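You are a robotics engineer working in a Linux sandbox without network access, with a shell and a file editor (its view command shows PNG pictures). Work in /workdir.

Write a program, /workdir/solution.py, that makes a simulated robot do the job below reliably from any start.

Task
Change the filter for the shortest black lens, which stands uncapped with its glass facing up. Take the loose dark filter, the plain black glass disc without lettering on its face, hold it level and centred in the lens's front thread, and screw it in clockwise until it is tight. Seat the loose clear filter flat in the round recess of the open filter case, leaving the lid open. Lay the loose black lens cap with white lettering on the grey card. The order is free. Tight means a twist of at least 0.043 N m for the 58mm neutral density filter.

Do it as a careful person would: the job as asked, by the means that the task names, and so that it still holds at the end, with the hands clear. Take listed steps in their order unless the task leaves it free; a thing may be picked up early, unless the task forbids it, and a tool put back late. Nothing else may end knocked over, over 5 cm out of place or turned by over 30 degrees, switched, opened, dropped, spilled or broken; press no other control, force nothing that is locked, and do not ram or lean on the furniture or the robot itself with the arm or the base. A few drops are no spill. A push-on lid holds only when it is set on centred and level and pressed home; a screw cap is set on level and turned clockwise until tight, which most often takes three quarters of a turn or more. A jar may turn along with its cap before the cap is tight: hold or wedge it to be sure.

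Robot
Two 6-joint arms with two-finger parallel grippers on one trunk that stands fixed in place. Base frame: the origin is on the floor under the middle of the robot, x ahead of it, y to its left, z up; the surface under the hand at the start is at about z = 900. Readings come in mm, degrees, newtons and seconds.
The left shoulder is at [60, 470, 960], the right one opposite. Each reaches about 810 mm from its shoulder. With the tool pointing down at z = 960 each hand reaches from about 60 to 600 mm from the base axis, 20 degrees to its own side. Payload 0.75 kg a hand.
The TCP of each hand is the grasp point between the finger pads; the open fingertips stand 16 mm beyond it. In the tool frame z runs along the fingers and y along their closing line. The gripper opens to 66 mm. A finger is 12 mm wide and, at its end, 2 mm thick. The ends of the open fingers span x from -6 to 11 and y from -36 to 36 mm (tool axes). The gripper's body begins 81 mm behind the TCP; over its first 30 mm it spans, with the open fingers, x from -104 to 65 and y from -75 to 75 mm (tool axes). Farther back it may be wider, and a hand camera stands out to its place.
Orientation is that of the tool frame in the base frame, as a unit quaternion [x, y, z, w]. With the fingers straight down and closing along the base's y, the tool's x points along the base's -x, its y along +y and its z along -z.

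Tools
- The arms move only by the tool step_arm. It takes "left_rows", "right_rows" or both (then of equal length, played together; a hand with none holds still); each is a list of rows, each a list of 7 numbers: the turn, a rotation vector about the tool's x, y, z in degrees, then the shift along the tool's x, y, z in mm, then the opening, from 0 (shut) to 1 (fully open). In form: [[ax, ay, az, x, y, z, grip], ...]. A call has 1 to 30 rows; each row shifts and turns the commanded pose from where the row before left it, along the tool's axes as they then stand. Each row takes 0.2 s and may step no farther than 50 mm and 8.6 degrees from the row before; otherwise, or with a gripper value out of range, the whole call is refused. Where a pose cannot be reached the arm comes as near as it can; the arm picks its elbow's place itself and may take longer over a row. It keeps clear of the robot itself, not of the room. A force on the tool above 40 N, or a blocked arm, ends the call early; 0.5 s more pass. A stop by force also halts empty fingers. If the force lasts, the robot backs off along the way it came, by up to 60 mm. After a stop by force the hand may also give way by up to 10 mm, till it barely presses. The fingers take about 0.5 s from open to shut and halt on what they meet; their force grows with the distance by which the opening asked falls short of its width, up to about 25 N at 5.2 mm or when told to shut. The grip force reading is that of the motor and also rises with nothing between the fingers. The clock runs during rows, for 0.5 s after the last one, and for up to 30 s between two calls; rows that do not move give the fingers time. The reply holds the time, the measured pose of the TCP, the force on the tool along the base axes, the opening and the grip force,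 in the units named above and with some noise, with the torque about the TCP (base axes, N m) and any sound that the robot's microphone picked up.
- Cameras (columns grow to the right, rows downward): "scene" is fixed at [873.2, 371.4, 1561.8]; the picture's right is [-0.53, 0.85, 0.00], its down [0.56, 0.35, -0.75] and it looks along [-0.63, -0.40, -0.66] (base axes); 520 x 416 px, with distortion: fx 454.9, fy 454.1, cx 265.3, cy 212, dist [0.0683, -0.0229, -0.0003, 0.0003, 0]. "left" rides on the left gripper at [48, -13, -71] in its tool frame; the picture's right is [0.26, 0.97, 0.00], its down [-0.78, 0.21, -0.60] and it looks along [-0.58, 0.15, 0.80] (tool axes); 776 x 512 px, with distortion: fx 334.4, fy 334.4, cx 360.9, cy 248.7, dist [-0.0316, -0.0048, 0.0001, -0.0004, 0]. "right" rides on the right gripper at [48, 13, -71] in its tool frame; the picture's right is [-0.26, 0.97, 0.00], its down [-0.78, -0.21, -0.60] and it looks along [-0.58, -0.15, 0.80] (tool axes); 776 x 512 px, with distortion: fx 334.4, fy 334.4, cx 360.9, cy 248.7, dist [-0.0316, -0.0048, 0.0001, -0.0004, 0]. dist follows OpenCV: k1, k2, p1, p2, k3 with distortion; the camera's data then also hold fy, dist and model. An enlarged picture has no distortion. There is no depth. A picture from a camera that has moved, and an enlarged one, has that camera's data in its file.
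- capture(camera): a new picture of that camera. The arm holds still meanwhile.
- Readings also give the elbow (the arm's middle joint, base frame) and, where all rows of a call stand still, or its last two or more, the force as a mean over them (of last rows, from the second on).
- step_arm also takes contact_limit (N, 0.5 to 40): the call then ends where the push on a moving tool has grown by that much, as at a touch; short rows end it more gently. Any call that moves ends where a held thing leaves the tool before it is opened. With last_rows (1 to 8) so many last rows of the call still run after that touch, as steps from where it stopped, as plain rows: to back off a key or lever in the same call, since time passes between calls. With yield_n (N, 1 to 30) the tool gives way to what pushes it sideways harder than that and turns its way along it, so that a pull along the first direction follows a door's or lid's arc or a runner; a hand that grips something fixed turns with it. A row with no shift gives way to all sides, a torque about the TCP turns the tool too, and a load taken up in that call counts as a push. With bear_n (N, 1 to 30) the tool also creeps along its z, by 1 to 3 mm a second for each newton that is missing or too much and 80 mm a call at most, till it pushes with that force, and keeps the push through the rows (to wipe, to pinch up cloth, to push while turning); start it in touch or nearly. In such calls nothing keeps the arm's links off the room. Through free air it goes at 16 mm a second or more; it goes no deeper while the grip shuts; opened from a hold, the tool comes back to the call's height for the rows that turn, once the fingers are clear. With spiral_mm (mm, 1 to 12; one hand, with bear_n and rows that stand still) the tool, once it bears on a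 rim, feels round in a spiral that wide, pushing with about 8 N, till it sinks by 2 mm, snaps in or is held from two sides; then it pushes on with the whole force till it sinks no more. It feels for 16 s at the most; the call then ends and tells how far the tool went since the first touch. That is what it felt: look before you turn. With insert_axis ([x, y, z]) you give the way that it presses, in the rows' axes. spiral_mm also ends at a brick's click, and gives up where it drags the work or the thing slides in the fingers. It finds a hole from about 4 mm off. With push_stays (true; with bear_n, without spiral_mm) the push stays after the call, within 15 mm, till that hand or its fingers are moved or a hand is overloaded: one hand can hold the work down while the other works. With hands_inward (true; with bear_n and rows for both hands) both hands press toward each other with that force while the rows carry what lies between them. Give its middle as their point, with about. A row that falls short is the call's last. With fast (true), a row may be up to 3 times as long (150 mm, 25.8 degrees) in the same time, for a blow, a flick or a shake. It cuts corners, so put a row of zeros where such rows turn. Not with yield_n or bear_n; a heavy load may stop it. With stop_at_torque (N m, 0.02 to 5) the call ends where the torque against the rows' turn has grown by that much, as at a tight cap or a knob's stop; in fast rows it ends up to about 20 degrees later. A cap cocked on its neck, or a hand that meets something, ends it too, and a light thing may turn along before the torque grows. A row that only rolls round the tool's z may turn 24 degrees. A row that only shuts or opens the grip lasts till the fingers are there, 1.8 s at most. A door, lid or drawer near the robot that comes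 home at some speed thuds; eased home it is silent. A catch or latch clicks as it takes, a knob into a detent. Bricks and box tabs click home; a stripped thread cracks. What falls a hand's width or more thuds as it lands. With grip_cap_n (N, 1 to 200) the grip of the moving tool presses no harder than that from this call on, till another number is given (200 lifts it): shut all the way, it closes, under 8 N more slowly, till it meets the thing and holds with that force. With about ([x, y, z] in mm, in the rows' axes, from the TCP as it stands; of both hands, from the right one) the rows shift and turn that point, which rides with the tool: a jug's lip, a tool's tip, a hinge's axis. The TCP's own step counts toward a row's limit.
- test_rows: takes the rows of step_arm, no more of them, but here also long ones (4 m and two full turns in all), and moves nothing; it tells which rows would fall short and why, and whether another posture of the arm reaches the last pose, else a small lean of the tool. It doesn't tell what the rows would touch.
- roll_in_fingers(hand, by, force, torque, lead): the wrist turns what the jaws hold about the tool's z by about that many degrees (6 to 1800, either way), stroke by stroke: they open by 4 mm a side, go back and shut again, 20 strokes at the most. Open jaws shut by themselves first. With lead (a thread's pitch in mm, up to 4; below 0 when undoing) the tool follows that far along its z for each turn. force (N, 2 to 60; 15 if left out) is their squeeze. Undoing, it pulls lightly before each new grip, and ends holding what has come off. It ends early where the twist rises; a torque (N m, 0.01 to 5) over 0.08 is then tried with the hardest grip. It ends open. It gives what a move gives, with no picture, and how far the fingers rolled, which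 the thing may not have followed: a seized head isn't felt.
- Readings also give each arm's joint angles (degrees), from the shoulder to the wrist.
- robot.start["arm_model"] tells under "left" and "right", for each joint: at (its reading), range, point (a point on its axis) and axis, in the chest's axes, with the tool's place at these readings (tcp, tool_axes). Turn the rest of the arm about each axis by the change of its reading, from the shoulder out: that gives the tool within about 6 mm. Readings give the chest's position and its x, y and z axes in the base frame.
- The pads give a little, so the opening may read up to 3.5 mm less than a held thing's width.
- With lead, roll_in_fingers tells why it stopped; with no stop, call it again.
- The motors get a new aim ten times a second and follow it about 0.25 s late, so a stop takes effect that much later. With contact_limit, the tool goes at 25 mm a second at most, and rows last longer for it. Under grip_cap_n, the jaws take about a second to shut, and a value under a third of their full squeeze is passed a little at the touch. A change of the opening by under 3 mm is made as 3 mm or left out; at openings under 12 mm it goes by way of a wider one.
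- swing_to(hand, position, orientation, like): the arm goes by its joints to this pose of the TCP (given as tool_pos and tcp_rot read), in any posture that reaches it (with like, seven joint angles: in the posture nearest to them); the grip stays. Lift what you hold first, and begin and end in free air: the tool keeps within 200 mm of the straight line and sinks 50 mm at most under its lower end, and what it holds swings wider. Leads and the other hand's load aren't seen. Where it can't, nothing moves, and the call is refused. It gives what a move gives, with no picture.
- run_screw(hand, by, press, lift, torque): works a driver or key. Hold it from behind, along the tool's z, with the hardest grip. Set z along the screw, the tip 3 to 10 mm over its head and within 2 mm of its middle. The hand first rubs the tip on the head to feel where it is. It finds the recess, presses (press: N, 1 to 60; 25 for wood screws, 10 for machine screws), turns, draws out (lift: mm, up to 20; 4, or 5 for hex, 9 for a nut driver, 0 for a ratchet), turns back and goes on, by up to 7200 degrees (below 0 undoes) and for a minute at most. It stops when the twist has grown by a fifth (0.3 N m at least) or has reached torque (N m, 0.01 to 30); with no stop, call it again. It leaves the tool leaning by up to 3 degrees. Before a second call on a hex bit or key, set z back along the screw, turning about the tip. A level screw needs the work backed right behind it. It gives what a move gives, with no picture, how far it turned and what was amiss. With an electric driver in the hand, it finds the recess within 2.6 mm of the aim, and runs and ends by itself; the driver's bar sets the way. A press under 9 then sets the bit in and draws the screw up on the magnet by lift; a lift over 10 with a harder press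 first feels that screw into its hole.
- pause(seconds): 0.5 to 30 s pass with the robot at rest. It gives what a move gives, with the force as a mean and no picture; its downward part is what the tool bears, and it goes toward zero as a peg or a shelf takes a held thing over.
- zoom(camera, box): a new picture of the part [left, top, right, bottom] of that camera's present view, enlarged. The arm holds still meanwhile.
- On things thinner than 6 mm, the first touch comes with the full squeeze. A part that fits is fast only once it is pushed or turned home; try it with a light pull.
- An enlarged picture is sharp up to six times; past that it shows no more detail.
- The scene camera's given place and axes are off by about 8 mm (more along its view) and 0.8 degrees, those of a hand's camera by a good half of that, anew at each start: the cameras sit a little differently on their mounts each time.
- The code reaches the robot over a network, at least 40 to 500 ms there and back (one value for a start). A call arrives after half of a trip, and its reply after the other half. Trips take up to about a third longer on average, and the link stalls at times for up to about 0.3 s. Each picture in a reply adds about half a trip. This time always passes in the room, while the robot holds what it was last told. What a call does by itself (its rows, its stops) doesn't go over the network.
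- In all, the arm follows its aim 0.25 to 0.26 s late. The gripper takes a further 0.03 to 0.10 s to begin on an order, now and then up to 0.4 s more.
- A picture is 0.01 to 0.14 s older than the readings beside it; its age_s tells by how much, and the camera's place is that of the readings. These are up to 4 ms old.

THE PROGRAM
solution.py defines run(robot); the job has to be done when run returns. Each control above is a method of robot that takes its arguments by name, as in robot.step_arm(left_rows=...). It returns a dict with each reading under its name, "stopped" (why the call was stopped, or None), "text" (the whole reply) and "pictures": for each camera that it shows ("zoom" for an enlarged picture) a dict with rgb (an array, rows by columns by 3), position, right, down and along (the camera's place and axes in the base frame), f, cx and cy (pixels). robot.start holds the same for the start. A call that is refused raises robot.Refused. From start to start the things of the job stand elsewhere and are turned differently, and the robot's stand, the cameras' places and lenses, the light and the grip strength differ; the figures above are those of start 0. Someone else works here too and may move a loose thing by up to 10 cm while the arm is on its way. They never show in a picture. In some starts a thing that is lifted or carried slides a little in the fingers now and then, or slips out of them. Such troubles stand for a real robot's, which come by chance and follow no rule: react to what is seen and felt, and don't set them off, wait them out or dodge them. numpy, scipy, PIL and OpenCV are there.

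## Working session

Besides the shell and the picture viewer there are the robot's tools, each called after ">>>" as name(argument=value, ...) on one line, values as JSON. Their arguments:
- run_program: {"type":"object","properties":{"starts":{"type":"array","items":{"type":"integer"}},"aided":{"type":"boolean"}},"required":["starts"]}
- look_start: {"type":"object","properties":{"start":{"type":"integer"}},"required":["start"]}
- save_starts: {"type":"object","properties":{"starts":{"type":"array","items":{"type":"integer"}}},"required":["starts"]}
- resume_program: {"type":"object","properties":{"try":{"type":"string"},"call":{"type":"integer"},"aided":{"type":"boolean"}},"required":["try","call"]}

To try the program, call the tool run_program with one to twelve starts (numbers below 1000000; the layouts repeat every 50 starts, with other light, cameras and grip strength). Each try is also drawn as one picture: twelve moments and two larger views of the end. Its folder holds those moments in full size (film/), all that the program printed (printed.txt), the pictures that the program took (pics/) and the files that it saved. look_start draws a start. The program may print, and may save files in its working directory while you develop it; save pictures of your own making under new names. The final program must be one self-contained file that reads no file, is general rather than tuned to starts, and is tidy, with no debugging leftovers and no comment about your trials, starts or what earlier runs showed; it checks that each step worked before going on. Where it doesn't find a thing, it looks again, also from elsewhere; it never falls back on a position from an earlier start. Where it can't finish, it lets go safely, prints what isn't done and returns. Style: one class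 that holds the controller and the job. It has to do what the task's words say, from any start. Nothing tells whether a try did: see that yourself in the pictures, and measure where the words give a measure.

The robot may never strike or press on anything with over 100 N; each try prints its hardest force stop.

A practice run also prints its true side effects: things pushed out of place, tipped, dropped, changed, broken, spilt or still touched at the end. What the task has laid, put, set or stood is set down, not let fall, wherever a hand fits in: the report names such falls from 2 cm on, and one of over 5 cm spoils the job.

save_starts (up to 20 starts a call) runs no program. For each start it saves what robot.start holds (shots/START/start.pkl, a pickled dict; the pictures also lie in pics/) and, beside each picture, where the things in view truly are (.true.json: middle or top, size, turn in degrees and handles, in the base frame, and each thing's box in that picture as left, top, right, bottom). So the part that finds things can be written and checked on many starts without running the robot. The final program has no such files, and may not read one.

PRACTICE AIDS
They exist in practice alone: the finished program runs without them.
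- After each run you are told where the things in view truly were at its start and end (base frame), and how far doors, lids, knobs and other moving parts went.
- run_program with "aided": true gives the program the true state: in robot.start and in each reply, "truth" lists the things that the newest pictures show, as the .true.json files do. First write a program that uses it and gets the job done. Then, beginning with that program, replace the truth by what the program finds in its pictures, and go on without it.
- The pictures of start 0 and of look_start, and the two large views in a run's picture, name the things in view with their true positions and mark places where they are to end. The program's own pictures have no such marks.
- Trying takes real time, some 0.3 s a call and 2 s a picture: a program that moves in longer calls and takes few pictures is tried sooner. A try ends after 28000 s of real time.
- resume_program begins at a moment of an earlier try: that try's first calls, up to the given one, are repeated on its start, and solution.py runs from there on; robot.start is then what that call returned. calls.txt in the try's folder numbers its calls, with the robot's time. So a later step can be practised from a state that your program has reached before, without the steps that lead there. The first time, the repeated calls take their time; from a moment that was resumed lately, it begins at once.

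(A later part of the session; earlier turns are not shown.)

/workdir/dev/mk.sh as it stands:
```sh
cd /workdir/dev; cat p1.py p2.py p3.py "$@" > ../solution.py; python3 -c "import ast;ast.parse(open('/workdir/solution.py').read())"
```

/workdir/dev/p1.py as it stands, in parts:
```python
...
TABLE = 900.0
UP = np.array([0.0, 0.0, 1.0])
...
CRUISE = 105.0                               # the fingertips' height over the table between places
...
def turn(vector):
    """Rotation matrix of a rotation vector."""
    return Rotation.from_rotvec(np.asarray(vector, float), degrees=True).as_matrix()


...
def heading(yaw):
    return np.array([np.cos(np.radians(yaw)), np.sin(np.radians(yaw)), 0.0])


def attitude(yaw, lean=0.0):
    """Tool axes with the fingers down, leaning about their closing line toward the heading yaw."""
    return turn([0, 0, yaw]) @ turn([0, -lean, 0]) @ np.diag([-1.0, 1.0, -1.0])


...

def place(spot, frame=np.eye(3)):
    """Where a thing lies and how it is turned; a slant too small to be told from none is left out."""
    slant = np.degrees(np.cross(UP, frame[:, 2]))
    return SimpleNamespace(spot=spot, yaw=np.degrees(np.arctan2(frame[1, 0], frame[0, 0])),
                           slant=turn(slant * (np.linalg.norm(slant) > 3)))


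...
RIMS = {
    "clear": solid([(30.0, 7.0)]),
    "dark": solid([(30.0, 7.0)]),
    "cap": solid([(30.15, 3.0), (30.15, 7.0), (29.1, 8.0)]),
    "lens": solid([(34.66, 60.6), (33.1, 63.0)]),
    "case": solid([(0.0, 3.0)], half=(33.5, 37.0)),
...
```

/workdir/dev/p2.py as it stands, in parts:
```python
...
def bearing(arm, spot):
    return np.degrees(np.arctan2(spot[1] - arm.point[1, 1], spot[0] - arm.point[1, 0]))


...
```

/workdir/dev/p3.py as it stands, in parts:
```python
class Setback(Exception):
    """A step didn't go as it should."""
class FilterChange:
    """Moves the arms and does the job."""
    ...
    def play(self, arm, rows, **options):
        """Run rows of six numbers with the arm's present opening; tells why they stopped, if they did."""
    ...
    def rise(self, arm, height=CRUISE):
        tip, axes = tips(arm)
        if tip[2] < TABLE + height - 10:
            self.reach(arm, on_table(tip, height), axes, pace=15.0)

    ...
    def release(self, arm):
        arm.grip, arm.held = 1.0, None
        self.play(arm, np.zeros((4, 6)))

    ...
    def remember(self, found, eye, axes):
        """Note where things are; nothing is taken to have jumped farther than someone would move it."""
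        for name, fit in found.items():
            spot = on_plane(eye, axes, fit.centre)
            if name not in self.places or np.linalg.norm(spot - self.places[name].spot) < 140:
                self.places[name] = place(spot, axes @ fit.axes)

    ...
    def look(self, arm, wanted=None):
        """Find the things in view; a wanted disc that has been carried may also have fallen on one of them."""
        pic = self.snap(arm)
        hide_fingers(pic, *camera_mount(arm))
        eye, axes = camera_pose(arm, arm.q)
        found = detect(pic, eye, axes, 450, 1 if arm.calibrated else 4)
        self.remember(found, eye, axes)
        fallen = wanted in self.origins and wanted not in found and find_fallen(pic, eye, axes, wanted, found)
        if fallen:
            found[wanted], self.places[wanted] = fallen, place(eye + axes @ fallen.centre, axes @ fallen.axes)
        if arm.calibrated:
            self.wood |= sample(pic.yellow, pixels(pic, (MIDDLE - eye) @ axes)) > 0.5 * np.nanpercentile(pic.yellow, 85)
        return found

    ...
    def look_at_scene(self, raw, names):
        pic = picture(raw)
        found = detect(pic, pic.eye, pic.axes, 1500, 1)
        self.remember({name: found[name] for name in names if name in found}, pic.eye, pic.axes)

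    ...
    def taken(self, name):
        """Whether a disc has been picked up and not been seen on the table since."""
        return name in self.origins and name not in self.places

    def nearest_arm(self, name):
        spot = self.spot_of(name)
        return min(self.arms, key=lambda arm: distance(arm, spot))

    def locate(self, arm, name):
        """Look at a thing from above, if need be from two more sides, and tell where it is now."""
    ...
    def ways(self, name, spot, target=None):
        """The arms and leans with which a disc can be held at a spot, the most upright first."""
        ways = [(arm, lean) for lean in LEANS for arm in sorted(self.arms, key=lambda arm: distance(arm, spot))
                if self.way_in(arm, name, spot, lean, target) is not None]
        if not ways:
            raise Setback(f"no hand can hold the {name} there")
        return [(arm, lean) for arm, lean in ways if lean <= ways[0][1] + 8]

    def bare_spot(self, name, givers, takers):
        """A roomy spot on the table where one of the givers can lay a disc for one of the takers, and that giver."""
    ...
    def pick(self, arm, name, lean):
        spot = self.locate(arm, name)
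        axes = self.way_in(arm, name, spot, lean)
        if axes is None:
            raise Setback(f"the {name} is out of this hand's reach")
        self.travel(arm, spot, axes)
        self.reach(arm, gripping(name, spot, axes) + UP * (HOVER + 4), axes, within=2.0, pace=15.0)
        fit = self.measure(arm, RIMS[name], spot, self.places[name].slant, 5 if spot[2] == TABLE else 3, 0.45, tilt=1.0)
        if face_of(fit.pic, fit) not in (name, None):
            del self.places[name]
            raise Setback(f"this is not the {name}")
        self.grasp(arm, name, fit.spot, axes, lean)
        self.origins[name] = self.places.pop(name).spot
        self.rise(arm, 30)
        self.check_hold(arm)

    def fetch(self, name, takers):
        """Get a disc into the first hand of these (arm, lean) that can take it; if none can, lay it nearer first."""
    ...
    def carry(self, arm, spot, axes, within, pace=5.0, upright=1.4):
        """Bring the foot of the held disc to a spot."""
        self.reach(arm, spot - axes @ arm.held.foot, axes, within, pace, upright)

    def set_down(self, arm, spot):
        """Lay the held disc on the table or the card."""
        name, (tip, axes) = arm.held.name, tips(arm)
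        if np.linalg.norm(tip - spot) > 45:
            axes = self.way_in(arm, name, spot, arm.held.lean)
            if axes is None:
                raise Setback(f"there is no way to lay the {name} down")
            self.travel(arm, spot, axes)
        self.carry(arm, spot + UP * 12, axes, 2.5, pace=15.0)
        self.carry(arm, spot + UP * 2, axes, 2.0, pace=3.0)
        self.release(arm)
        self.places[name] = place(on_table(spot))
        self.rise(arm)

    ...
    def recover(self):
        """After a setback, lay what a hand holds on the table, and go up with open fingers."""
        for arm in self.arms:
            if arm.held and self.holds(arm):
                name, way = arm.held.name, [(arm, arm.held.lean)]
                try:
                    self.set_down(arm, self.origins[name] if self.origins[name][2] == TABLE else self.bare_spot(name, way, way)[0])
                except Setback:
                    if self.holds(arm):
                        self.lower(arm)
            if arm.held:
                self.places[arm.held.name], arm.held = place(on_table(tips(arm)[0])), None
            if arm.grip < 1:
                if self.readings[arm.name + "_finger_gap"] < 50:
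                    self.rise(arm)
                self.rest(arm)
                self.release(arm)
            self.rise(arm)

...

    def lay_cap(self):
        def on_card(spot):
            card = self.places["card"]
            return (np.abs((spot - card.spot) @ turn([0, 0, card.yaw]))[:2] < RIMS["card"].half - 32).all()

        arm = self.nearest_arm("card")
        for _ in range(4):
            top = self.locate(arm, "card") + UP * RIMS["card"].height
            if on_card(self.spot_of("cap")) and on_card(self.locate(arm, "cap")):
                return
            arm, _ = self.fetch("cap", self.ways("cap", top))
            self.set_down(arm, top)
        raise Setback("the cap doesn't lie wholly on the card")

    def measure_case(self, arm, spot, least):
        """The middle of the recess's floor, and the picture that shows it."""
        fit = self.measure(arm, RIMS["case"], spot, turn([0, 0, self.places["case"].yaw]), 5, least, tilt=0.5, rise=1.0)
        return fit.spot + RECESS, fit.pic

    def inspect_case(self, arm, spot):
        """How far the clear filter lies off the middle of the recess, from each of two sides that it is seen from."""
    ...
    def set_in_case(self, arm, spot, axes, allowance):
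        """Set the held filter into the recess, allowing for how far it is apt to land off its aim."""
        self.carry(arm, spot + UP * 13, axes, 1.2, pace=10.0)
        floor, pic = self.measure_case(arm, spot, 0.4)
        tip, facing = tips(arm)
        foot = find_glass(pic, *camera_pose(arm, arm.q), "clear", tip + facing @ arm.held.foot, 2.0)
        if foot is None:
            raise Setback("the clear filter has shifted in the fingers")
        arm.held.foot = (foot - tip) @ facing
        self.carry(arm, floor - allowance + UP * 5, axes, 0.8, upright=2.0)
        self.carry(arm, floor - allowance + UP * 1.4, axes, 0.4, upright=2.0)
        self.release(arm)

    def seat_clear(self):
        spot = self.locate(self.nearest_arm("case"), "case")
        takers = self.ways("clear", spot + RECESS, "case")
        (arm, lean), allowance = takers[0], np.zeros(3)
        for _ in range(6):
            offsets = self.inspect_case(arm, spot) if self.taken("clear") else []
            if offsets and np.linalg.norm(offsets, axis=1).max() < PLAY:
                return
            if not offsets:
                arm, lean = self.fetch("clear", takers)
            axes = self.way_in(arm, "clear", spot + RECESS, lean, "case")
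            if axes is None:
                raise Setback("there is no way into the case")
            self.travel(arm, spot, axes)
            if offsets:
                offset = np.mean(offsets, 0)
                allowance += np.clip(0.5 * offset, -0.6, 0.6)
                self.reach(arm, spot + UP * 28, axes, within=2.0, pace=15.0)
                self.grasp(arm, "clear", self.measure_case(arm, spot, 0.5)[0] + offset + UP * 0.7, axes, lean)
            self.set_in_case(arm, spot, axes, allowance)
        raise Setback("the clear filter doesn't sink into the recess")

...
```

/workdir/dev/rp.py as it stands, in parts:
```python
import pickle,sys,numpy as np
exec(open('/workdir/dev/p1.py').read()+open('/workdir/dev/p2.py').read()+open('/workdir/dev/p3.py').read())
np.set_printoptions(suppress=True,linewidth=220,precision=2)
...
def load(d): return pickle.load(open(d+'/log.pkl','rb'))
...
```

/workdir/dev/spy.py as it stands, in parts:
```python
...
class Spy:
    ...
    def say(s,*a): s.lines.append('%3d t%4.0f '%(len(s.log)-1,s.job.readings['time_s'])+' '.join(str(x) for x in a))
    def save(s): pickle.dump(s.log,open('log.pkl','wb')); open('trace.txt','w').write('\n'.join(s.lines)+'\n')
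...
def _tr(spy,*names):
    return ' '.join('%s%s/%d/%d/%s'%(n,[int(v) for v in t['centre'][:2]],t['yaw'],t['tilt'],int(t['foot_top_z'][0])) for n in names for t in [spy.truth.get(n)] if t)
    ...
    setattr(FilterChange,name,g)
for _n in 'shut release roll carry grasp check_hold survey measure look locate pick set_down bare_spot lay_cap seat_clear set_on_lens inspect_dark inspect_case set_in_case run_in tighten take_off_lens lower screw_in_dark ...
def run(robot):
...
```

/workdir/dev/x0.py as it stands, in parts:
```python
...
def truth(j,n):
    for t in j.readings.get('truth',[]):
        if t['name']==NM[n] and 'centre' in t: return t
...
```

```bash
cd /workdir; python3 - <<'E'
p=open('dev/p1.py').read()
p=p.replace("def place(spot","def placed(spot")
open('dev/p1.py','w').write(p)
p=open('dev/p3.py').read()
p=p.replace(" place(spot, axes @"," placed(spot, axes @").replace(" place(eye"," placed(eye").replace(" place(on_table"," placed(on_table")
def rep(a,b):
    global p
    assert p.count(a)==1,a
    p=p.replace(a,b)
rep('''        self.origins[name] = self.places.pop(name).spot
''','''        self.origins[name] = fit.spot
        del self.places[name]
''')
rep('''                name, way = arm.held.name, [(arm, arm.held.lean)]
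                try:
                    self.set_down(arm, self.origins[name] if self.origins[name][2] == TABLE else self.bare_spot(name, way, way)[0])
''','''                spot, way = self.origins[arm.held.name], [(arm, arm.held.lean)]
                try:
                    self.set_down(arm, spot if spot[2] < TABLE + 1.5 else self.bare_spot(arm.held.name, way, way)[0])
''')
rep("self.carry(arm, floor - allowance + UP * 1.4, axes, 0.4, upright=2.0)","self.carry(arm, floor - allowance + UP * max(1.4, 4.0 - arm.held.foot[2]), axes, 0.4, upright=2.0)")
open('dev/p3.py','w').write(p)
E
cat > dev/drop.py <<'E'


# ---- dev only: induced drops
_travel, _recover = FilterChange.travel, FilterChange.recover
PLAN = {'cap': ['dark', 'lens', 'clear', 'case', 'lid', 'dark'], 'clear': ['case', 'case', 'case', 'lid', 'card', 'cap'], 'dark': ['lens', 'lens', 'lens', 'card']}
def recover(j):
    j.recovering = True
    try: _recover(j)
    finally: j.recovering = False
def travel(j, arm, spot, axes, height=CRUISE):
    if not hasattr(j, 'rng'):
        j.rng = np.random.default_rng(int(abs(j.robot.start['left_tool_pos'][0]) * 1000) + SEED); j.left = dict(cap=2, clear=2, dark=2)
    if arm.held and not j.recovering and j.left[arm.held.name] > 0:
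        name = arm.held.name
        for _ in range(20):
            on = j.rng.choice(PLAN[name]); way = heading(j.rng.uniform(0, 360))
            if on == 'lid':
                t = j.robot.truth['case']; base = j.places['case'].spot + 76 * heading(t['yaw'] + LIDYAW); r = j.rng.uniform(0, 40)
            elif on not in j.places: continue
            else:
                base = j.places[on].spot; r = j.rng.uniform(*{'lens': (2, 30), 'case': (5, 55), 'card': (30, 75)}.get(on, (10, 55)))
            to = base + r * way
            try: a = j.ways(name, to + UP * 70)
            except Setback: continue
            if not any(x is arm and l <= 12 for x, l in a): continue
            j.left[name] -= 1
            _travel(j, arm, to, attitude(bearing(arm, to), arm.held.lean), 90 if on == 'lens' and name == 'dark' else CRUISE)
            j.release.__func__(j, SimpleNamespace(name=arm.name, grip=1.0, aim=None))
            j.play(arm, np.zeros((5, 6)))
            j.robot.capture(camera=arm.name)
            j.robot.say('DROP', name, 'on', on, round(r), _tr(j.robot, name))
            raise Setback('induced slip')
    _travel(j, arm, spot, axes, height)
FilterChange.travel, FilterChange.recover = travel, recover
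SEED, LIDYAW = 0, 90
class Done(Exception): pass
def run_in(j, arm):
    j.release(arm); j.rise(arm); raise Done()
FilterChange.run_in = run_in
def run(robot):
    spy = Spy(robot); j = FilterChange(spy); spy.job = j
    try:
        j.look_at_scene(robot.start["pictures"]["scene"], ("lens", "case", "card"))
        for step in (j.calibrate_arms, j.lay_cap, j.seat_clear, j.screw_in_dark):
            for _ in range(9):
                try:
                    j.recover(); step(); break
                except (Setback, robot.Refused, np.linalg.LinAlgError) as e:
                    print(step.__name__, e)
                    if 'to be found' in str(e): break
    except Done: pass
    finally: spy.save()
E
python3 - <<F
import pickle,json,glob
t=json.load(open(glob.glob('/workdir/shots/10/pics/*scene.true.json')[0]))
for x in (t if isinstance(t,list) else t['things']):
    print({k:v for k,v in x.items() if k!='box'})
F
```

```text
{'name': 'standard prime lens', 'centre': [430.0, -120.0, 936.0], 'size': [74.0, 74.0, 55.0], 'yaw': -90.0, 'tilt': 0, 'foot_top_z': [908.0, 963.0]}
{'name': '58mm UV filter', 'centre': [435.0, 77.0, 903.0], 'size': [60.0, 60.0, 7.0], 'yaw': 48.0, 'tilt': 0, 'foot_top_z': [900.0, 907.0]}
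{'name': '58mm UV filter case', 'top': [474.0, 298.0, 903.0], 'size': [67.0, 74.0], 'yaw': -61.0}
{'name': 'standard prime front cap', 'centre': [325.0, -225.0, 904.0], 'size': [60.0, 60.0, 8.0], 'yaw': -91.0, 'tilt': 0, 'foot_top_z': [900.0, 908.0]}
{'name': 'plastic grey card', 'centre': [575.0, 98.0, 901.0], 'size': [130.0, 100.0, 2.0], 'yaw': 118.0, 'tilt': 0, 'foot_top_z': [900.0, 902.0]}
{'name': 'standard lens focus ring', 'centre': [430.0, -120.0, 949.0], 'handles': [[430.0, -120.0, 949.0]], 'moves': 'turns', 'axis': [0.0, 0.0, 1.0], 'pivot': [430.0, -120.0, 949.0], 'now': 0.0, 'shut_open': [0.0, 110.0]}
{'name': 'standard prime rear cap', 'centre': [430.0, -120.0, 907.0], 'size': [67.0, 67.0, 14.0], 'yaw': -90.0, 'tilt': 0, 'foot_top_z': [900.0, 914.0]}
{'name': '58mm UV filter case lid', 'centre': [405.0, 260.0, 905.0], 'handles': [[371.0, 241.0, 911.0]], 'moves': 'turns', 'axis': [0.48, -0.88, 0.0], 'pivot': [440.0, 279.0, 907.0], 'now': 175.0, 'shut_open': [0.0, 175.0]}
{'name': '58mm neutral density filter', 'centre': [500.0, -220.0, 903.0], 'size': [60.0, 60.0, 7.0], 'yaw': -90.0, 'tilt': 0, 'foot_top_z': [900.0, 907.0]}
{'name': '58mm UV filter case', 'centre': [474.0, 298.0, 904.0], 'size': [71.0, 78.0, 7.0], 'yaw': -61.0, 'tilt': 0, 'foot_top_z': [900.0, 907.0]}
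```

```bash
cd /workdir; sed -i 's/SEED, LIDYAW = 0, 90/SEED, LIDYAW = 0, -90/' dev/drop.py; sed -i "s/^for _n in 'shut/for _n in 'fetch shut/" dev/spy.py; sh dev/mk.sh spy.py drop.py
```

```text
(no output)
```

>>> run_program(starts=[13,14,15,16,17,18], aided=true)

```text
start 13: the program crashed; ended at 186 s after 115 calls; force stops 0; side effects: prime cap was dropped, not set down; standard prime front cap was let fall 10 cm into its place; picture: runs/032_start13/film.png
truly, at the start (base frame, mm): standard prime lens middle [380.0, -20.0, 936.0], turned -90.0 degrees; 58mm UV filter middle [388.0, 173.0, 903.0], turned 67.0 degrees; 58mm UV filter case top [381.0, 304.0, 903.0], turned -108.0 degrees; standard prime front cap middle [386.0, -198.0, 904.0], turned -55.0 degrees; plastic grey card middle [576.0, 122.0, 901.0], turned 109.0 degrees; standard lens focus ring middle [380.0, -20.0, 949.0], turned to 0.0 degrees (shut 0.0, open 110.0); standard prime rear cap middle [380.0, -20.0, 907.0], turned -90.0 degrees; 58mm neutral density filter middle [450.0, -120.0, 903.0], turned -90.0 degrees; 58mm UV filter case lid middle [306.0, 328.0, 905.0], turned to 175.0 degrees (shut 0.0, open 175.0); 58mm UV filter case middle [381.0, 304.0, 904.0], turned -108.0 degrees; 58mm neutral density filter case lid middle [650.0, -127.0, 922.0], turned to -0.0 degrees (shut 0.0, open 175.0); 58mm neutral density filter case middle [652.0, -126.0, 913.0], turned -71.0 degrees
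truly, at the end (base frame, mm): standard prime lens middle [380.0, -20.0, 936.0], turned -90.0 degrees; 58mm UV filter middle [388.0, 173.0, 903.0], turned 67.0 degrees; 58mm UV filter case top [381.0, 304.0, 903.0], turned -108.0 degrees; standard prime front cap middle [417.0, -73.0, 906.0], turned -45.0 degrees; plastic grey card middle [576.0, 122.0, 901.0], turned 109.0 degrees; standard prime focus switch middle [385.0, -58.0, 931.0], slid to 0.0 (shut 0.0, open 4.0); standard lens focus ring middle [380.0, -20.0, 949.0], turned to 0.0 degrees (shut 0.0, open 110.0); 58mm neutral density filter middle [450.0, -120.0, 903.0], turned -90.0 degrees; standard prime rear cap middle [380.0, -20.0, 907.0], turned -90.0 degrees; 58mm neutral density filter case lid middle [650.0, -127.0, 922.0], turned to -0.0 degrees (shut 0.0, open 175.0); 58mm neutral density filter case middle [652.0, -126.0, 913.0], turned -71.0 degrees; 58mm UV filter case lid middle [306.0, 328.0, 905.0], turned to 175.0 degrees (shut 0.0, open 175.0); 77mm polarizing filter case lid middle [711.0, -105.0, 923.0], turned to -0.0 degrees (shut 0.0, open 175.0); 77mm polarizer ring middle [711.0, -105.0, 920.0], turned to -0.0 degrees (shut 0.0, open 360.0); 77mm polarizing filter middle [712.0, -105.0, 916.0], turned -56.0 degrees; 58mm UV filter case middle [381.0, 304.0, 904.0], turned -108.0 degrees
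truly, parts that move: standard lens focus ring turns from 0 (shut) to 110 (open) degrees: 0 at the start, 0 to 0 on the way, 0 at the end; 58mm UV filter case lid turns from 0 (shut) to 175 (open) degrees: 175 at the start, 175 to 175 on the way, 175 at the end; 58mm neutral density filter case lid turns from 0 (shut) to 175 (open) degrees: -0 at the start, -0 to -0 on the way, -0 at the end; 58mm polarizing filter case lid turns from 0 (shut) to 175 (open) degrees: -0 at the start, -0 to -0 on the way, -0 at the end; 58mm polarizer ring turns from 0 (shut) to 360 (open) degrees: 0 at the start, 0 to 0 on the way, 0 at the end; 77mm polarizing filter case lid turns from 0 (shut) to 175 (open) degrees: -0 at the start, -0 to -0 on the way, -0 at the end; 77mm polarizer ring turns from 0 (shut) to 360 (open) degrees: -0 at the start, -0 to -0 on the way, -0 at the end; standard prime focus switch slides from 0 (shut) to 4 (open) mm: 0 at the start, 0 to 0 on the way, 0 at the end
Traceback (most recent call last):
  File "solution.py", line 1327, in run
    j.recover(); step(); break
                 ~~~~^^
  File "solution.py", line 1263, in g
    out=f(j,*a,**k); return out
  File "solution.py", line 1040, in lay_cap
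    arm, _ = self.fetch("cap", self.ways("cap", top))
             ~~~~~~~~~~^^^^^^^^^^^^^^^^^^^^^^^^^^^^^^
  File "solution.py", line 1263, in g
    out=f(j,*a,**k); return out
  File "solution.py", line 963, in fetch
    self.set_down(arm, between)
    ~~~~~~~~~~~~~^^^^^^^^^^^^^^
  File "solution.py", line 1263, in g
    out=f(j,*a,**k); return out
  File "solution.py", line 989, in set_down
    self.travel(arm, spot, axes)
    ~~~~~~~~~~~^^^^^^^^^^^^^^^^^
  File "solution.py", line 1308, in travel
    j.release.__func__(j, SimpleNamespace(name=arm.name, grip=1.0, aim=None))
    ~~~~~~~~~~~~~~~~~~^^^^^^^^^^^^^^^^^^^^^^^^^^^^^^^^^^^^^^^^^^^^^^^^^^^^^^^
  File "solution.py", line 1268, in g
    if name in ('shut','release','touch_down','roll','carry','grasp') : extra=_state(j,arm)
                                                                              ~~~~~~^^^^^^^
  File "solution.py", line 1253, in _state
    t,A=tips(a); r=j.readings
        ~~~~^^^
  File "solution.py", line 502, in tips
    position, axes = tool_pose(arm, arm.q)
                                    ^^^^^
AttributeError: 'NoneType' object has no attribute 'q'

start 14: the program crashed; ended at 212 s after 107 calls; force stops 0; side effects: standard prime front cap was let fall 3 cm into its place; picture: runs/032_start14/film.png
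truly, at the start (base frame, mm): standard prime lens middle [380.0, -70.0, 936.0], turned -90.0 degrees; 58mm UV filter middle [376.0, 163.0, 903.0], turned 23.0 degrees; 58mm UV filter case top [515.0, 309.0, 903.0], turned 44.0 degrees; standard prime front cap middle [331.0, -345.0, 904.0], turned 155.0 degrees; plastic grey card middle [509.0, -28.0, 901.0], turned -161.0 degrees; standard lens focus ring middle [380.0, -70.0, 949.0], turned to 0.0 degrees (shut 0.0, open 110.0); standard prime rear cap middle [380.0, -70.0, 907.0], turned -90.0 degrees; 58mm neutral density filter middle [450.0, -170.0, 903.0], turned -90.0 degrees; 58mm UV filter case middle [515.0, 309.0, 904.0], turned 44.0 degrees; 58mm UV filter case lid middle [570.0, 253.0, 905.0], turned to 175.0 degrees (shut 0.0, open 175.0); 58mm neutral density filter case lid middle [650.0, -177.0, 922.0], turned to -0.0 degrees (shut 0.0, open 175.0); 58mm neutral density filter case middle [652.0, -176.0, 913.0], turned -71.0 degrees
truly, at the end (base frame, mm): standard prime lens middle [380.0, -70.0, 936.0], turned -90.0 degrees; 58mm UV filter middle [376.0, 163.0, 903.0], turned 23.0 degrees; 58mm UV filter case top [515.0, 309.0, 903.0], turned 44.0 degrees; standard prime front cap middle [358.0, -75.0, 967.0], turned -177.0 degrees; plastic grey card middle [509.0, -28.0, 901.0], turned -161.0 degrees; standard lens focus ring middle [380.0, -70.0, 949.0], turned to 0.0 degrees (shut 0.0, open 110.0); standard prime focus switch middle [385.0, -108.0, 931.0], slid to 0.0 (shut 0.0, open 4.0); standard prime rear cap middle [380.0, -70.0, 907.0], turned -90.0 degrees; 58mm neutral density filter middle [450.0, -170.0, 903.0], turned -90.0 degrees; 58mm neutral density filter case lid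 middle [650.0, -177.0, 922.0], turned to -0.0 degrees (shut 0.0, open 175.0); 58mm neutral density filter case middle [652.0, -176.0, 913.0], turned -71.0 degrees; 77mm polarizing filter case lid middle [711.0, -155.0, 923.0], turned to -0.0 degrees (shut 0.0, open 175.0); 77mm polarizer ring middle [711.0, -155.0, 920.0], turned to -0.0 degrees (shut 0.0, open 360.0); 77mm polarizing filter middle [712.0, -155.0, 916.0], turned -56.0 degrees; 77mm polarizing filter case middle [713.0, -155.0, 914.0], turned -71.0 degrees; 58mm UV filter case middle [515.0, 309.0, 904.0], turned 44.0 degrees
truly, parts that move: standard lens focus ring turns from 0 (shut) to 110 (open) degrees: 0 at the start, 0 to 0 on the way, 0 at the end; 58mm UV filter case lid turns from 0 (shut) to 175 (open) degrees: 175 at the start, 175 to 175 on the way, 175 at the end; 58mm neutral density filter case lid turns from 0 (shut) to 175 (open) degrees: -0 at the start, -0 to -0 on the way, -0 at the end; 58mm polarizing filter case lid turns from 0 (shut) to 175 (open) degrees: -0 at the start, -0 to -0 on the way, -0 at the end; 58mm polarizer ring turns from 0 (shut) to 360 (open) degrees: 0 at the start, 0 to 0 on the way, 0 at the end; 82mm UV filter case lid turns from 0 (shut) to 175 (open) degrees: -0 at the start, -0 to -0 on the way, -0 at the end; standard prime focus switch slides from 0 (shut) to 4 (open) mm: 0 at the start, 0 to 0 on the way, 0 at the end; 77mm polarizing filter case lid turns from 0 (shut) to 175 (open) degrees: -0 at the start, -0 to -0 on the way, -0 at the end
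Traceback (most recent call last):
  File "solution.py", line 1327, in run
    j.recover(); step(); break
                 ~~~~^^
  File "solution.py", line 1263, in g
    out=f(j,*a,**k); return out
  File "solution.py", line 1041, in lay_cap
    self.set_down(arm, top)
    ~~~~~~~~~~~~~^^^^^^^^^^
  File "solution.py", line 1263, in g
    out=f(j,*a,**k); return out
  File "solution.py", line 989, in set_down
    self.travel(arm, spot, axes)
    ~~~~~~~~~~~^^^^^^^^^^^^^^^^^
  File "solution.py", line 1308, in travel
    j.release.__func__(j, SimpleNamespace(name=arm.name, grip=1.0, aim=None))
    ~~~~~~~~~~~~~~~~~~^^^^^^^^^^^^^^^^^^^^^^^^^^^^^^^^^^^^^^^^^^^^^^^^^^^^^^^
  File "solution.py", line 1268, in g
    if name in ('shut','release','touch_down','roll','carry','grasp') : extra=_state(j,arm)
                                                                              ~~~~~~^^^^^^^
  File "solution.py", line 1253, in _state
    t,A=tips(a); r=j.readings
        ~~~~^^^
  File "solution.py", line 502, in tips
    position, axes = tool_pose(arm, arm.q)
                                    ^^^^^
AttributeError: 'NoneType' object has no attribute 'q'

start 15: the program crashed; ended at 203 s after 113 calls; force stops 0; side effects: standard prime front cap was let fall 4 cm into its place; picture: runs/032_start15/film.png
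truly, at the start (base frame, mm): standard prime lens middle [380.0, -120.0, 936.0], turned -90.0 degrees; 58mm UV filter middle [394.0, 91.0, 903.0], turned -65.0 degrees; 58mm UV filter case top [400.0, 251.0, 903.0], turned -83.0 degrees; standard prime front cap middle [326.0, -294.0, 904.0], turned 83.0 degrees; plastic grey card middle [533.0, 85.0, 901.0], turned 57.0 degrees; standard lens focus ring middle [380.0, -120.0, 949.0], turned to 0.0 degrees (shut 0.0, open 110.0); standard prime rear cap middle [380.0, -120.0, 907.0], turned -90.0 degrees; 58mm UV filter case lid middle [322.0, 242.0, 905.0], turned to 175.0 degrees (shut 0.0, open 175.0); 58mm UV filter case middle [400.0, 251.0, 904.0], turned -83.0 degrees; 58mm neutral density filter middle [450.0, -220.0, 903.0], turned -90.0 degrees
truly, at the end (base frame, mm): standard prime lens middle [380.0, -120.0, 936.0], turned -90.0 degrees; 58mm UV filter middle [394.0, 91.0, 903.0], turned -65.0 degrees; 58mm UV filter case top [400.0, 251.0, 903.0], turned -83.0 degrees; standard prime front cap middle [372.0, -97.0, 967.0], turned 99.0 degrees; plastic grey card middle [533.0, 85.0, 901.0], turned 57.0 degrees; standard lens focus ring middle [380.0, -120.0, 949.0], turned to 0.0 degrees (shut 0.0, open 110.0); standard prime rear cap middle [380.0, -120.0, 907.0], turned -90.0 degrees; 58mm neutral density filter middle [450.0, -220.0, 903.0], turned -90.0 degrees; 58mm neutral density filter case lid middle [650.0, -227.0, 922.0], turned to -0.0 degrees (shut 0.0, open 175.0); 58mm neutral density filter case middle [652.0, -226.0, 913.0], turned -71.0 degrees; 58mm UV filter case lid middle [322.0, 242.0, 905.0], turned to 175.0 degrees (shut 0.0, open 175.0); 58mm UV filter case middle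 [400.0, 251.0, 904.0], turned -83.0 degrees; 77mm polarizing filter case lid middle [711.0, -205.0, 923.0], turned to -0.0 degrees (shut 0.0, open 175.0); 77mm polarizer ring middle [711.0, -205.0, 920.0], turned to -0.0 degrees (shut 0.0, open 360.0); 77mm polarizing filter middle [712.0, -205.0, 916.0], turned -56.0 degrees; 77mm polarizing filter case middle [713.0, -205.0, 914.0], turned -71.0 degrees
truly, parts that move: standard lens focus ring turns from 0 (shut) to 110 (open) degrees: 0 at the start, 0 to 0 on the way, 0 at the end; 58mm UV filter case lid turns from 0 (shut) to 175 (open) degrees: 175 at the start, 175 to 175 on the way, 175 at the end; 58mm polarizing filter case lid turns from 0 (shut) to 175 (open) degrees: -0 at the start, -0 to -0 on the way, -0 at the end; 58mm polarizer ring turns from 0 (shut) to 360 (open) degrees: 0 at the start, 0 to 0 on the way, 0 at the end; 82mm UV filter case lid turns from 0 (shut) to 175 (open) degrees: -0 at the start, -0 to -0 on the way, -0 at the end; 58mm neutral density filter case lid turns from 0 (shut) to 175 (open) degrees: -0 at the start, -0 to -0 on the way, -0 at the end; 77mm polarizing filter case lid turns from 0 (shut) to 175 (open) degrees: -0 at the start, -0 to -0 on the way, -0 at the end; 77mm polarizer ring turns from 0 (shut) to 360 (open) degrees: -0 at the start, -0 to -0 on the way, -0 at the end
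Traceback (most recent call last):
  File "solution.py", line 1327, in run
    j.recover(); step(); break
                 ~~~~^^
  File "solution.py", line 1263, in g
    out=f(j,*a,**k); return out
  File "solution.py", line 1040, in lay_cap
    arm, _ = self.fetch("cap", self.ways("cap", top))
             ~~~~~~~~~~^^^^^^^^^^^^^^^^^^^^^^^^^^^^^^
  File "solution.py", line 1263, in g
    out=f(j,*a,**k); return out
  File "solution.py", line 963, in fetch
    self.set_down(arm, between)
    ~~~~~~~~~~~~~^^^^^^^^^^^^^^
  File "solution.py", line 1263, in g
    out=f(j,*a,**k); return out
  File "solution.py", line 989, in set_down
    self.travel(arm, spot, axes)
    ~~~~~~~~~~~^^^^^^^^^^^^^^^^^
  File "solution.py", line 1308, in travel
    j.release.__func__(j, SimpleNamespace(name=arm.name, grip=1.0, aim=None))
    ~~~~~~~~~~~~~~~~~~^^^^^^^^^^^^^^^^^^^^^^^^^^^^^^^^^^^^^^^^^^^^^^^^^^^^^^^
  File "solution.py", line 1268, in g
    if name in ('shut','release','touch_down','roll','carry','grasp') : extra=_state(j,arm)
                                                                              ~~~~~~^^^^^^^
  File "solution.py", line 1253, in _state
    t,A=tips(a); r=j.readings
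        ~~~~^^^
  File "solution.py", line 502, in tips
    position, axes = tool_pose(arm, arm.q)
                                    ^^^^^
AttributeError: 'NoneType' object has no attribute 'q'

start 16: the program crashed; ended at 243 s after 122 calls; force stops 0; side effects: prime cap was dropped, not set down; standard prime front cap was let fall 10 cm into its place; picture: runs/032_start16/film.png
truly, at the start (base frame, mm): standard prime lens middle [380.0, -20.0, 936.0], turned -90.0 degrees; 58mm UV filter middle [402.0, 174.0, 903.0], turned 39.0 degrees; 58mm UV filter case top [494.0, 301.0, 903.0], turned -169.0 degrees; standard prime front cap middle [346.0, -166.0, 904.0], turned 56.0 degrees; plastic grey card middle [564.0, 137.0, 901.0], turned -51.0 degrees; standard lens focus ring middle [380.0, -20.0, 949.0], turned to 0.0 degrees (shut 0.0, open 110.0); standard prime rear cap middle [380.0, -20.0, 907.0], turned -90.0 degrees; 58mm neutral density filter middle [450.0, -120.0, 903.0], turned -90.0 degrees; 58mm UV filter case middle [494.0, 301.0, 904.0], turned -169.0 degrees; 58mm UV filter case lid middle [479.0, 378.0, 905.0], turned to 175.0 degrees (shut 0.0, open 175.0); 58mm neutral density filter case lid middle [650.0, -127.0, 922.0], turned to -0.0 degrees (shut 0.0, open 175.0); 58mm neutral density filter case middle [652.0, -126.0, 913.0], turned -71.0 degrees
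truly, at the end (base frame, mm): standard prime lens middle [380.0, -20.0, 936.0], turned -90.0 degrees; 58mm UV filter middle [402.0, 174.0, 903.0], turned 39.0 degrees; 58mm UV filter case top [494.0, 301.0, 903.0], turned -169.0 degrees; standard prime front cap middle [453.0, -152.0, 910.0], turned 64.0 degrees; plastic grey card middle [564.0, 137.0, 901.0], turned -51.0 degrees; 58mm neutral density filter middle [451.0, -120.0, 903.0], turned -86.0 degrees; standard prime focus switch middle [385.0, -58.0, 931.0], slid to 0.0 (shut 0.0, open 4.0); standard lens focus ring middle [380.0, -20.0, 949.0], turned to 0.0 degrees (shut 0.0, open 110.0); standard prime rear cap middle [380.0, -20.0, 907.0], turned -90.0 degrees; 58mm neutral density filter case lid middle [650.0, -127.0, 922.0], turned to -0.0 degrees (shut 0.0, open 175.0); 58mm neutral density filter case middle [652.0, -126.0, 913.0], turned -71.0 degrees; 77mm polarizing filter case lid middle [711.0, -105.0, 923.0], turned to -0.0 degrees (shut 0.0, open 175.0); 77mm polarizer ring middle [711.0, -105.0, 920.0], turned to -0.0 degrees (shut 0.0, open 360.0); 77mm polarizing filter middle [712.0, -105.0, 916.0], turned -56.0 degrees; 77mm polarizing filter case middle [713.0, -105.0, 914.0], turned -71.0 degrees; 58mm UV filter case lid middle [479.0, 378.0, 905.0], turned to 175.0 degrees (shut 0.0, open 175.0)
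truly, parts that move: standard lens focus ring turns from 0 (shut) to 110 (open) degrees: 0 at the start, 0 to 0 on the way, 0 at the end; 58mm UV filter case lid turns from 0 (shut) to 175 (open) degrees: 175 at the start, 175 to 175 on the way, 175 at the end; 58mm neutral density filter case lid turns from 0 (shut) to 175 (open) degrees: -0 at the start, -0 to -0 on the way, -0 at the end; 58mm polarizing filter case lid turns from 0 (shut) to 175 (open) degrees: -0 at the start, -0 to -0 on the way, -0 at the end; 58mm polarizer ring turns from 0 (shut) to 360 (open) degrees: 0 at the start, 0 to 0 on the way, 0 at the end; 82mm UV filter case lid turns from 0 (shut) to 175 (open) degrees: -0 at the start, -0 to -0 on the way, -0 at the end; 77mm polarizing filter case lid turns from 0 (shut) to 175 (open) degrees: -0 at the start, -0 to -0 on the way, -0 at the end; 77mm polarizer ring turns from 0 (shut) to 360 (open) degrees: -0 at the start, -0 to -0 on the way, -0 at the end
lay_cap a thing isn't where it was expected
Traceback (most recent call last):
  File "solution.py", line 1327, in run
    j.recover(); step(); break
                 ~~~~^^
  File "solution.py", line 1263, in g
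    out=f(j,*a,**k); return out
  File "solution.py", line 1040, in lay_cap
    arm, _ = self.fetch("cap", self.ways("cap", top))
             ~~~~~~~~~~^^^^^^^^^^^^^^^^^^^^^^^^^^^^^^
  File "solution.py", line 1263, in g
    out=f(j,*a,**k); return out
  File "solution.py", line 963, in fetch
    self.set_down(arm, between)
    ~~~~~~~~~~~~~^^^^^^^^^^^^^^
  File "solution.py", line 1263, in g
    out=f(j,*a,**k); return out
  File "solution.py", line 989, in set_down
    self.travel(arm, spot, axes)
    ~~~~~~~~~~~^^^^^^^^^^^^^^^^^
  File "solution.py", line 1308, in travel
    j.release.__func__(j, SimpleNamespace(name=arm.name, grip=1.0, aim=None))
    ~~~~~~~~~~~~~~~~~~^^^^^^^^^^^^^^^^^^^^^^^^^^^^^^^^^^^^^^^^^^^^^^^^^^^^^^^
  File "solution.py", line 1268, in g
    if name in ('shut','release','touch_down','roll','carry','grasp') : extra=_state(j,arm)
                                                                              ~~~~~~^^^^^^^
  File "solution.py", line 1253, in _state
    t,A=tips(a); r=j.readings
        ~~~~^^^
  File "solution.py", line 502, in tips
    position, axes = tool_pose(arm, arm.q)
                                    ^^^^^
AttributeError: 'NoneType' object has no attribute 'q'

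start 17: the program crashed; ended at 193 s after 104 calls; force stops 0; side effects: prime cap was dropped, not set down; standard prime front cap was let fall 9 cm into its place; picture: runs/032_start17/film.png
truly, at the start (base frame, mm): standard prime lens middle [380.0, -20.0, 936.0], turned -90.0 degrees; 58mm UV filter middle [378.0, 174.0, 903.0], turned -153.0 degrees; 58mm UV filter case top [486.0, 255.0, 903.0], turned -131.0 degrees; standard prime front cap middle [336.0, -186.0, 904.0], turned -16.0 degrees; plastic grey card middle [591.0, 81.0, 901.0], turned -24.0 degrees; standard lens focus ring middle [380.0, -20.0, 949.0], turned to 0.0 degrees (shut 0.0, open 110.0); standard prime rear cap middle [380.0, -20.0, 907.0], turned -90.0 degrees; 58mm neutral density filter middle [450.0, -120.0, 903.0], turned -90.0 degrees; 58mm UV filter case lid middle [426.0, 306.0, 905.0], turned to 175.0 degrees (shut 0.0, open 175.0); 58mm UV filter case middle [486.0, 255.0, 904.0], turned -131.0 degrees; 58mm neutral density filter case lid middle [650.0, -127.0, 922.0], turned to -0.0 degrees (shut 0.0, open 175.0); 58mm neutral density filter case middle [652.0, -126.0, 913.0], turned -71.0 degrees
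truly, at the end (base frame, mm): standard prime lens middle [380.0, -20.0, 936.0], turned -90.0 degrees; 58mm UV filter middle [378.0, 174.0, 903.0], turned -153.0 degrees; 58mm UV filter case top [486.0, 255.0, 903.0], turned -131.0 degrees; standard prime front cap middle [276.0, 3.0, 904.0], turned 120.0 degrees; plastic grey card middle [591.0, 81.0, 901.0], turned -24.0 degrees; standard lens focus ring middle [380.0, -20.0, 949.0], turned to 0.0 degrees (shut 0.0, open 110.0); standard prime focus switch middle [385.0, -58.0, 931.0], slid to 0.0 (shut 0.0, open 4.0); standard prime rear cap middle [380.0, -20.0, 907.0], turned -90.0 degrees; 58mm neutral density filter middle [450.0, -120.0, 903.0], turned -90.0 degrees; 58mm UV filter case middle [486.0, 255.0, 904.0], turned -131.0 degrees; 58mm UV filter case lid middle [426.0, 306.0, 905.0], turned to 175.0 degrees (shut 0.0, open 175.0); 58mm neutral density filter case lid middle [650.0, -127.0, 922.0], turned to -0.0 degrees (shut 0.0, open 175.0); 58mm neutral density filter case middle [652.0, -126.0, 913.0], turned -71.0 degrees; 77mm polarizing filter case lid middle [711.0, -105.0, 923.0], turned to -0.0 degrees (shut 0.0, open 175.0); 77mm polarizer ring middle [711.0, -105.0, 920.0], turned to -0.0 degrees (shut 0.0, open 360.0); 77mm polarizing filter middle [712.0, -105.0, 916.0], turned -56.0 degrees
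truly, parts that move: standard lens focus ring turns from 0 (shut) to 110 (open) degrees: 0 at the start, 0 to 0 on the way, 0 at the end; 58mm UV filter case lid turns from 0 (shut) to 175 (open) degrees: 175 at the start, 175 to 175 on the way, 175 at the end; 58mm neutral density filter case lid turns from 0 (shut) to 175 (open) degrees: -0 at the start, -0 to -0 on the way, -0 at the end; 58mm polarizing filter case lid turns from 0 (shut) to 175 (open) degrees: -0 at the start, -0 to -0 on the way, -0 at the end; 58mm polarizer ring turns from 0 (shut) to 360 (open) degrees: 0 at the start, 0 to 0 on the way, 0 at the end; 82mm UV filter case lid turns from 0 (shut) to 175 (open) degrees: -0 at the start, -0 to -0 on the way, -0 at the end; 77mm polarizing filter case lid turns from 0 (shut) to 175 (open) degrees: -0 at the start, -0 to -0 on the way, -0 at the end; 77mm polarizer ring turns from 0 (shut) to 360 (open) degrees: -0 at the start, -0 to -0 on the way, -0 at the end
Traceback (most recent call last):
  File "solution.py", line 1327, in run
    j.recover(); step(); break
                 ~~~~^^
  File "solution.py", line 1263, in g
    out=f(j,*a,**k); return out
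  File "solution.py", line 1040, in lay_cap
    arm, _ = self.fetch("cap", self.ways("cap", top))
             ~~~~~~~~~~^^^^^^^^^^^^^^^^^^^^^^^^^^^^^^
  File "solution.py", line 1263, in g
    out=f(j,*a,**k); return out
  File "solution.py", line 963, in fetch
    self.set_down(arm, between)
    ~~~~~~~~~~~~~^^^^^^^^^^^^^^
  File "solution.py", line 1263, in g
    out=f(j,*a,**k); return out
  File "solution.py", line 989, in set_down
    self.travel(arm, spot, axes)
    ~~~~~~~~~~~^^^^^^^^^^^^^^^^^
  File "solution.py", line 1308, in travel
    j.release.__func__(j, SimpleNamespace(name=arm.name, grip=1.0, aim=None))
    ~~~~~~~~~~~~~~~~~~^^^^^^^^^^^^^^^^^^^^^^^^^^^^^^^^^^^^^^^^^^^^^^^^^^^^^^^
  File "solution.py", line 1268, in g
    if name in ('shut','release','touch_down','roll','carry','grasp') : extra=_state(j,arm)
                                                                              ~~~~~~^^^^^^^
  File "solution.py", line 1253, in _state
    t,A=tips(a); r=j.readings
        ~~~~^^^
  File "solution.py", line 502, in tips
    position, axes = tool_pose(arm, arm.q)
                                    ^^^^^
AttributeError: 'NoneType' object has no attribute 'q'

start 18: the program crashed; ended at 211 s after 114 calls; force stops 0; side effects: standard prime front cap was let fall 4 cm into its place; picture: runs/032_start18/film.png
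truly, at the start (base frame, mm): standard prime lens middle [380.0, -120.0, 936.0], turned -90.0 degrees; 58mm UV filter middle [378.0, 55.0, 903.0], turned 68.0 degrees; 58mm UV filter case top [311.0, 267.0, 903.0], turned 114.0 degrees; standard prime front cap middle [301.0, -319.0, 904.0], turned 141.0 degrees; plastic grey card middle [528.0, 52.0, 901.0], turned -63.0 degrees; standard prime focus switch middle [385.0, -158.0, 931.0], slid to 0.0 (shut 0.0, open 4.0); standard lens focus ring middle [380.0, -120.0, 949.0], turned to 0.0 degrees (shut 0.0, open 110.0); 58mm neutral density filter middle [450.0, -220.0, 903.0], turned -90.0 degrees; standard prime rear cap middle [380.0, -120.0, 907.0], turned -90.0 degrees; 58mm UV filter case middle [311.0, 267.0, 904.0], turned 114.0 degrees; 58mm UV filter case lid middle [383.0, 300.0, 905.0], turned to 175.0 degrees (shut 0.0, open 175.0); 58mm neutral density filter case lid middle [650.0, -227.0, 922.0], turned to -0.0 degrees (shut 0.0, open 175.0); 58mm neutral density filter case middle [652.0, -226.0, 913.0], turned -71.0 degrees; 77mm polarizing filter case lid middle [711.0, -205.0, 923.0], turned to -0.0 degrees (shut 0.0, open 175.0); 77mm polarizer ring middle [711.0, -205.0, 920.0], turned to -0.0 degrees (shut 0.0, open 360.0); 77mm polarizing filter middle [712.0, -205.0, 916.0], turned -56.0 degrees
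truly, at the end (base frame, mm): standard prime lens middle [380.0, -120.0, 936.0], turned -90.0 degrees; 58mm UV filter middle [378.0, 55.0, 903.0], turned 68.0 degrees; 58mm UV filter case top [311.0, 267.0, 903.0], turned 114.0 degrees; standard prime front cap middle [390.0, -108.0, 967.0], turned 157.0 degrees; plastic grey card middle [528.0, 52.0, 901.0], turned -63.0 degrees; standard lens focus ring middle [380.0, -120.0, 949.0], turned to 0.0 degrees (shut 0.0, open 110.0); standard prime rear cap middle [380.0, -120.0, 907.0], turned -90.0 degrees; 58mm neutral density filter middle [450.0, -220.0, 903.0], turned -90.0 degrees; 58mm neutral density filter case lid middle [650.0, -227.0, 922.0], turned to -0.0 degrees (shut 0.0, open 175.0); 58mm neutral density filter case middle [652.0, -226.0, 913.0], turned -71.0 degrees; 58mm UV filter case middle [311.0, 267.0, 904.0], turned 114.0 degrees; 58mm UV filter case lid middle [383.0, 300.0, 905.0], turned to 175.0 degrees (shut 0.0, open 175.0); 77mm polarizing filter case lid middle [711.0, -205.0, 923.0], turned to -0.0 degrees (shut 0.0, open 175.0); 77mm polarizer ring middle [711.0, -205.0, 920.0], turned to -0.0 degrees (shut 0.0, open 360.0); 77mm polarizing filter middle [712.0, -205.0, 916.0], turned -56.0 degrees; 77mm polarizing filter case middle [713.0, -205.0, 914.0], turned -71.0 degrees
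truly, parts that move: standard prime focus switch slides from 0 (shut) to 4 (open) mm: 0 at the start, 0 to 0 on the way, 0 at the end; standard lens focus ring turns from 0 (shut) to 110 (open) degrees: 0 at the start, 0 to 0 on the way, 0 at the end; 58mm UV filter case lid turns from 0 (shut) to 175 (open) degrees: 175 at the start, 175 to 175 on the way, 175 at the end; 58mm neutral density filter case lid turns from 0 (shut) to 175 (open) degrees: -0 at the start, -0 to -0 on the way, -0 at the end; 77mm polarizing filter case lid turns from 0 (shut) to 175 (open) degrees: -0 at the start, -0 to -0 on the way, -0 at the end; 77mm polarizer ring turns from 0 (shut) to 360 (open) degrees: -0 at the start, -0 to -0 on the way, -0 at the end; 58mm polarizing filter case lid turns from 0 (shut) to 175 (open) degrees: -0 at the start, -0 to -0 on the way, -0 at the end; 82mm UV filter case lid turns from 0 (shut) to 175 (open) degrees: -0 at the start, -0 to -0 on the way, -0 at the end
Traceback (most recent call last):
  File "solution.py", line 1327, in run
    j.recover(); step(); break
                 ~~~~^^
  File "solution.py", line 1263, in g
    out=f(j,*a,**k); return out
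  File "solution.py", line 1040, in lay_cap
    arm, _ = self.fetch("cap", self.ways("cap", top))
             ~~~~~~~~~~^^^^^^^^^^^^^^^^^^^^^^^^^^^^^^
  File "solution.py", line 1263, in g
    out=f(j,*a,**k); return out
  File "solution.py", line 963, in fetch
    self.set_down(arm, between)
    ~~~~~~~~~~~~~^^^^^^^^^^^^^^
  File "solution.py", line 1263, in g
    out=f(j,*a,**k); return out
  File "solution.py", line 989, in set_down
    self.travel(arm, spot, axes)
    ~~~~~~~~~~~^^^^^^^^^^^^^^^^^
  File "solution.py", line 1308, in travel
    j.release.__func__(j, SimpleNamespace(name=arm.name, grip=1.0, aim=None))
    ~~~~~~~~~~~~~~~~~~^^^^^^^^^^^^^^^^^^^^^^^^^^^^^^^^^^^^^^^^^^^^^^^^^^^^^^^
  File "solution.py", line 1268, in g
    if name in ('shut','release','touch_down','roll','carry','grasp') : extra=_state(j,arm)
                                                                              ~~~~~~^^^^^^^
  File "solution.py", line 1253, in _state
    t,A=tips(a); r=j.readings
        ~~~~^^^
  File "solution.py", line 502, in tips
    position, axes = tool_pose(arm, arm.q)
                                    ^^^^^
AttributeError: 'NoneType' object has no attribute 'q'
```

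```bash
cd /workdir; python3 - <<'E'
p=open('dev/p3.py').read()
def rep(a,b):
    global p
    assert p.count(a)==1,a
    p=p.replace(a,b)
a=p.index("    def lay_cap(self):"); b=p.index("    def measure_case")
p=p[:a]+'''    def lay_cap(self):
        arm = self.nearest_arm("card")
        top = self.locate(arm, "card") + UP * RIMS["card"].height
        for _ in range(4):
            arm, _ = self.fetch("cap", self.ways("cap", top))
            self.set_down(arm, top)
            top = self.locate(arm, "card") + UP * RIMS["card"].height
            offset = (self.locate(arm, "cap") - top) @ turn([0, 0, self.places["card"].yaw])
            if (np.abs(offset[:2]) < RIMS["card"].half - 32).all():
                return
        raise Setback("the cap doesn't lie wholly on the card")

'''+p[b:]
rep('''        for _ in range(6):
            offsets = self.inspect_case(arm, spot) if self.taken("clear") else []
            if offsets and np.linalg''','''        for times_set in range(6):
            offsets = self.inspect_case(arm, spot) if self.taken("clear") else []
            if times_set and offsets and np.linalg''')
open('dev/p3.py','w').write(p)
p=open('dev/drop.py').read()
rep("j.release.__func__(j, SimpleNamespace(name=arm.name, grip=1.0, aim=None))","arm.grip = 1.0; j.play(arm, np.zeros((4, 6))); arm.grip = 0.0")
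open('dev/drop.py','w').write(p)
E
sh dev/mk.sh spy.py drop.py
```

```text
(no output)
```

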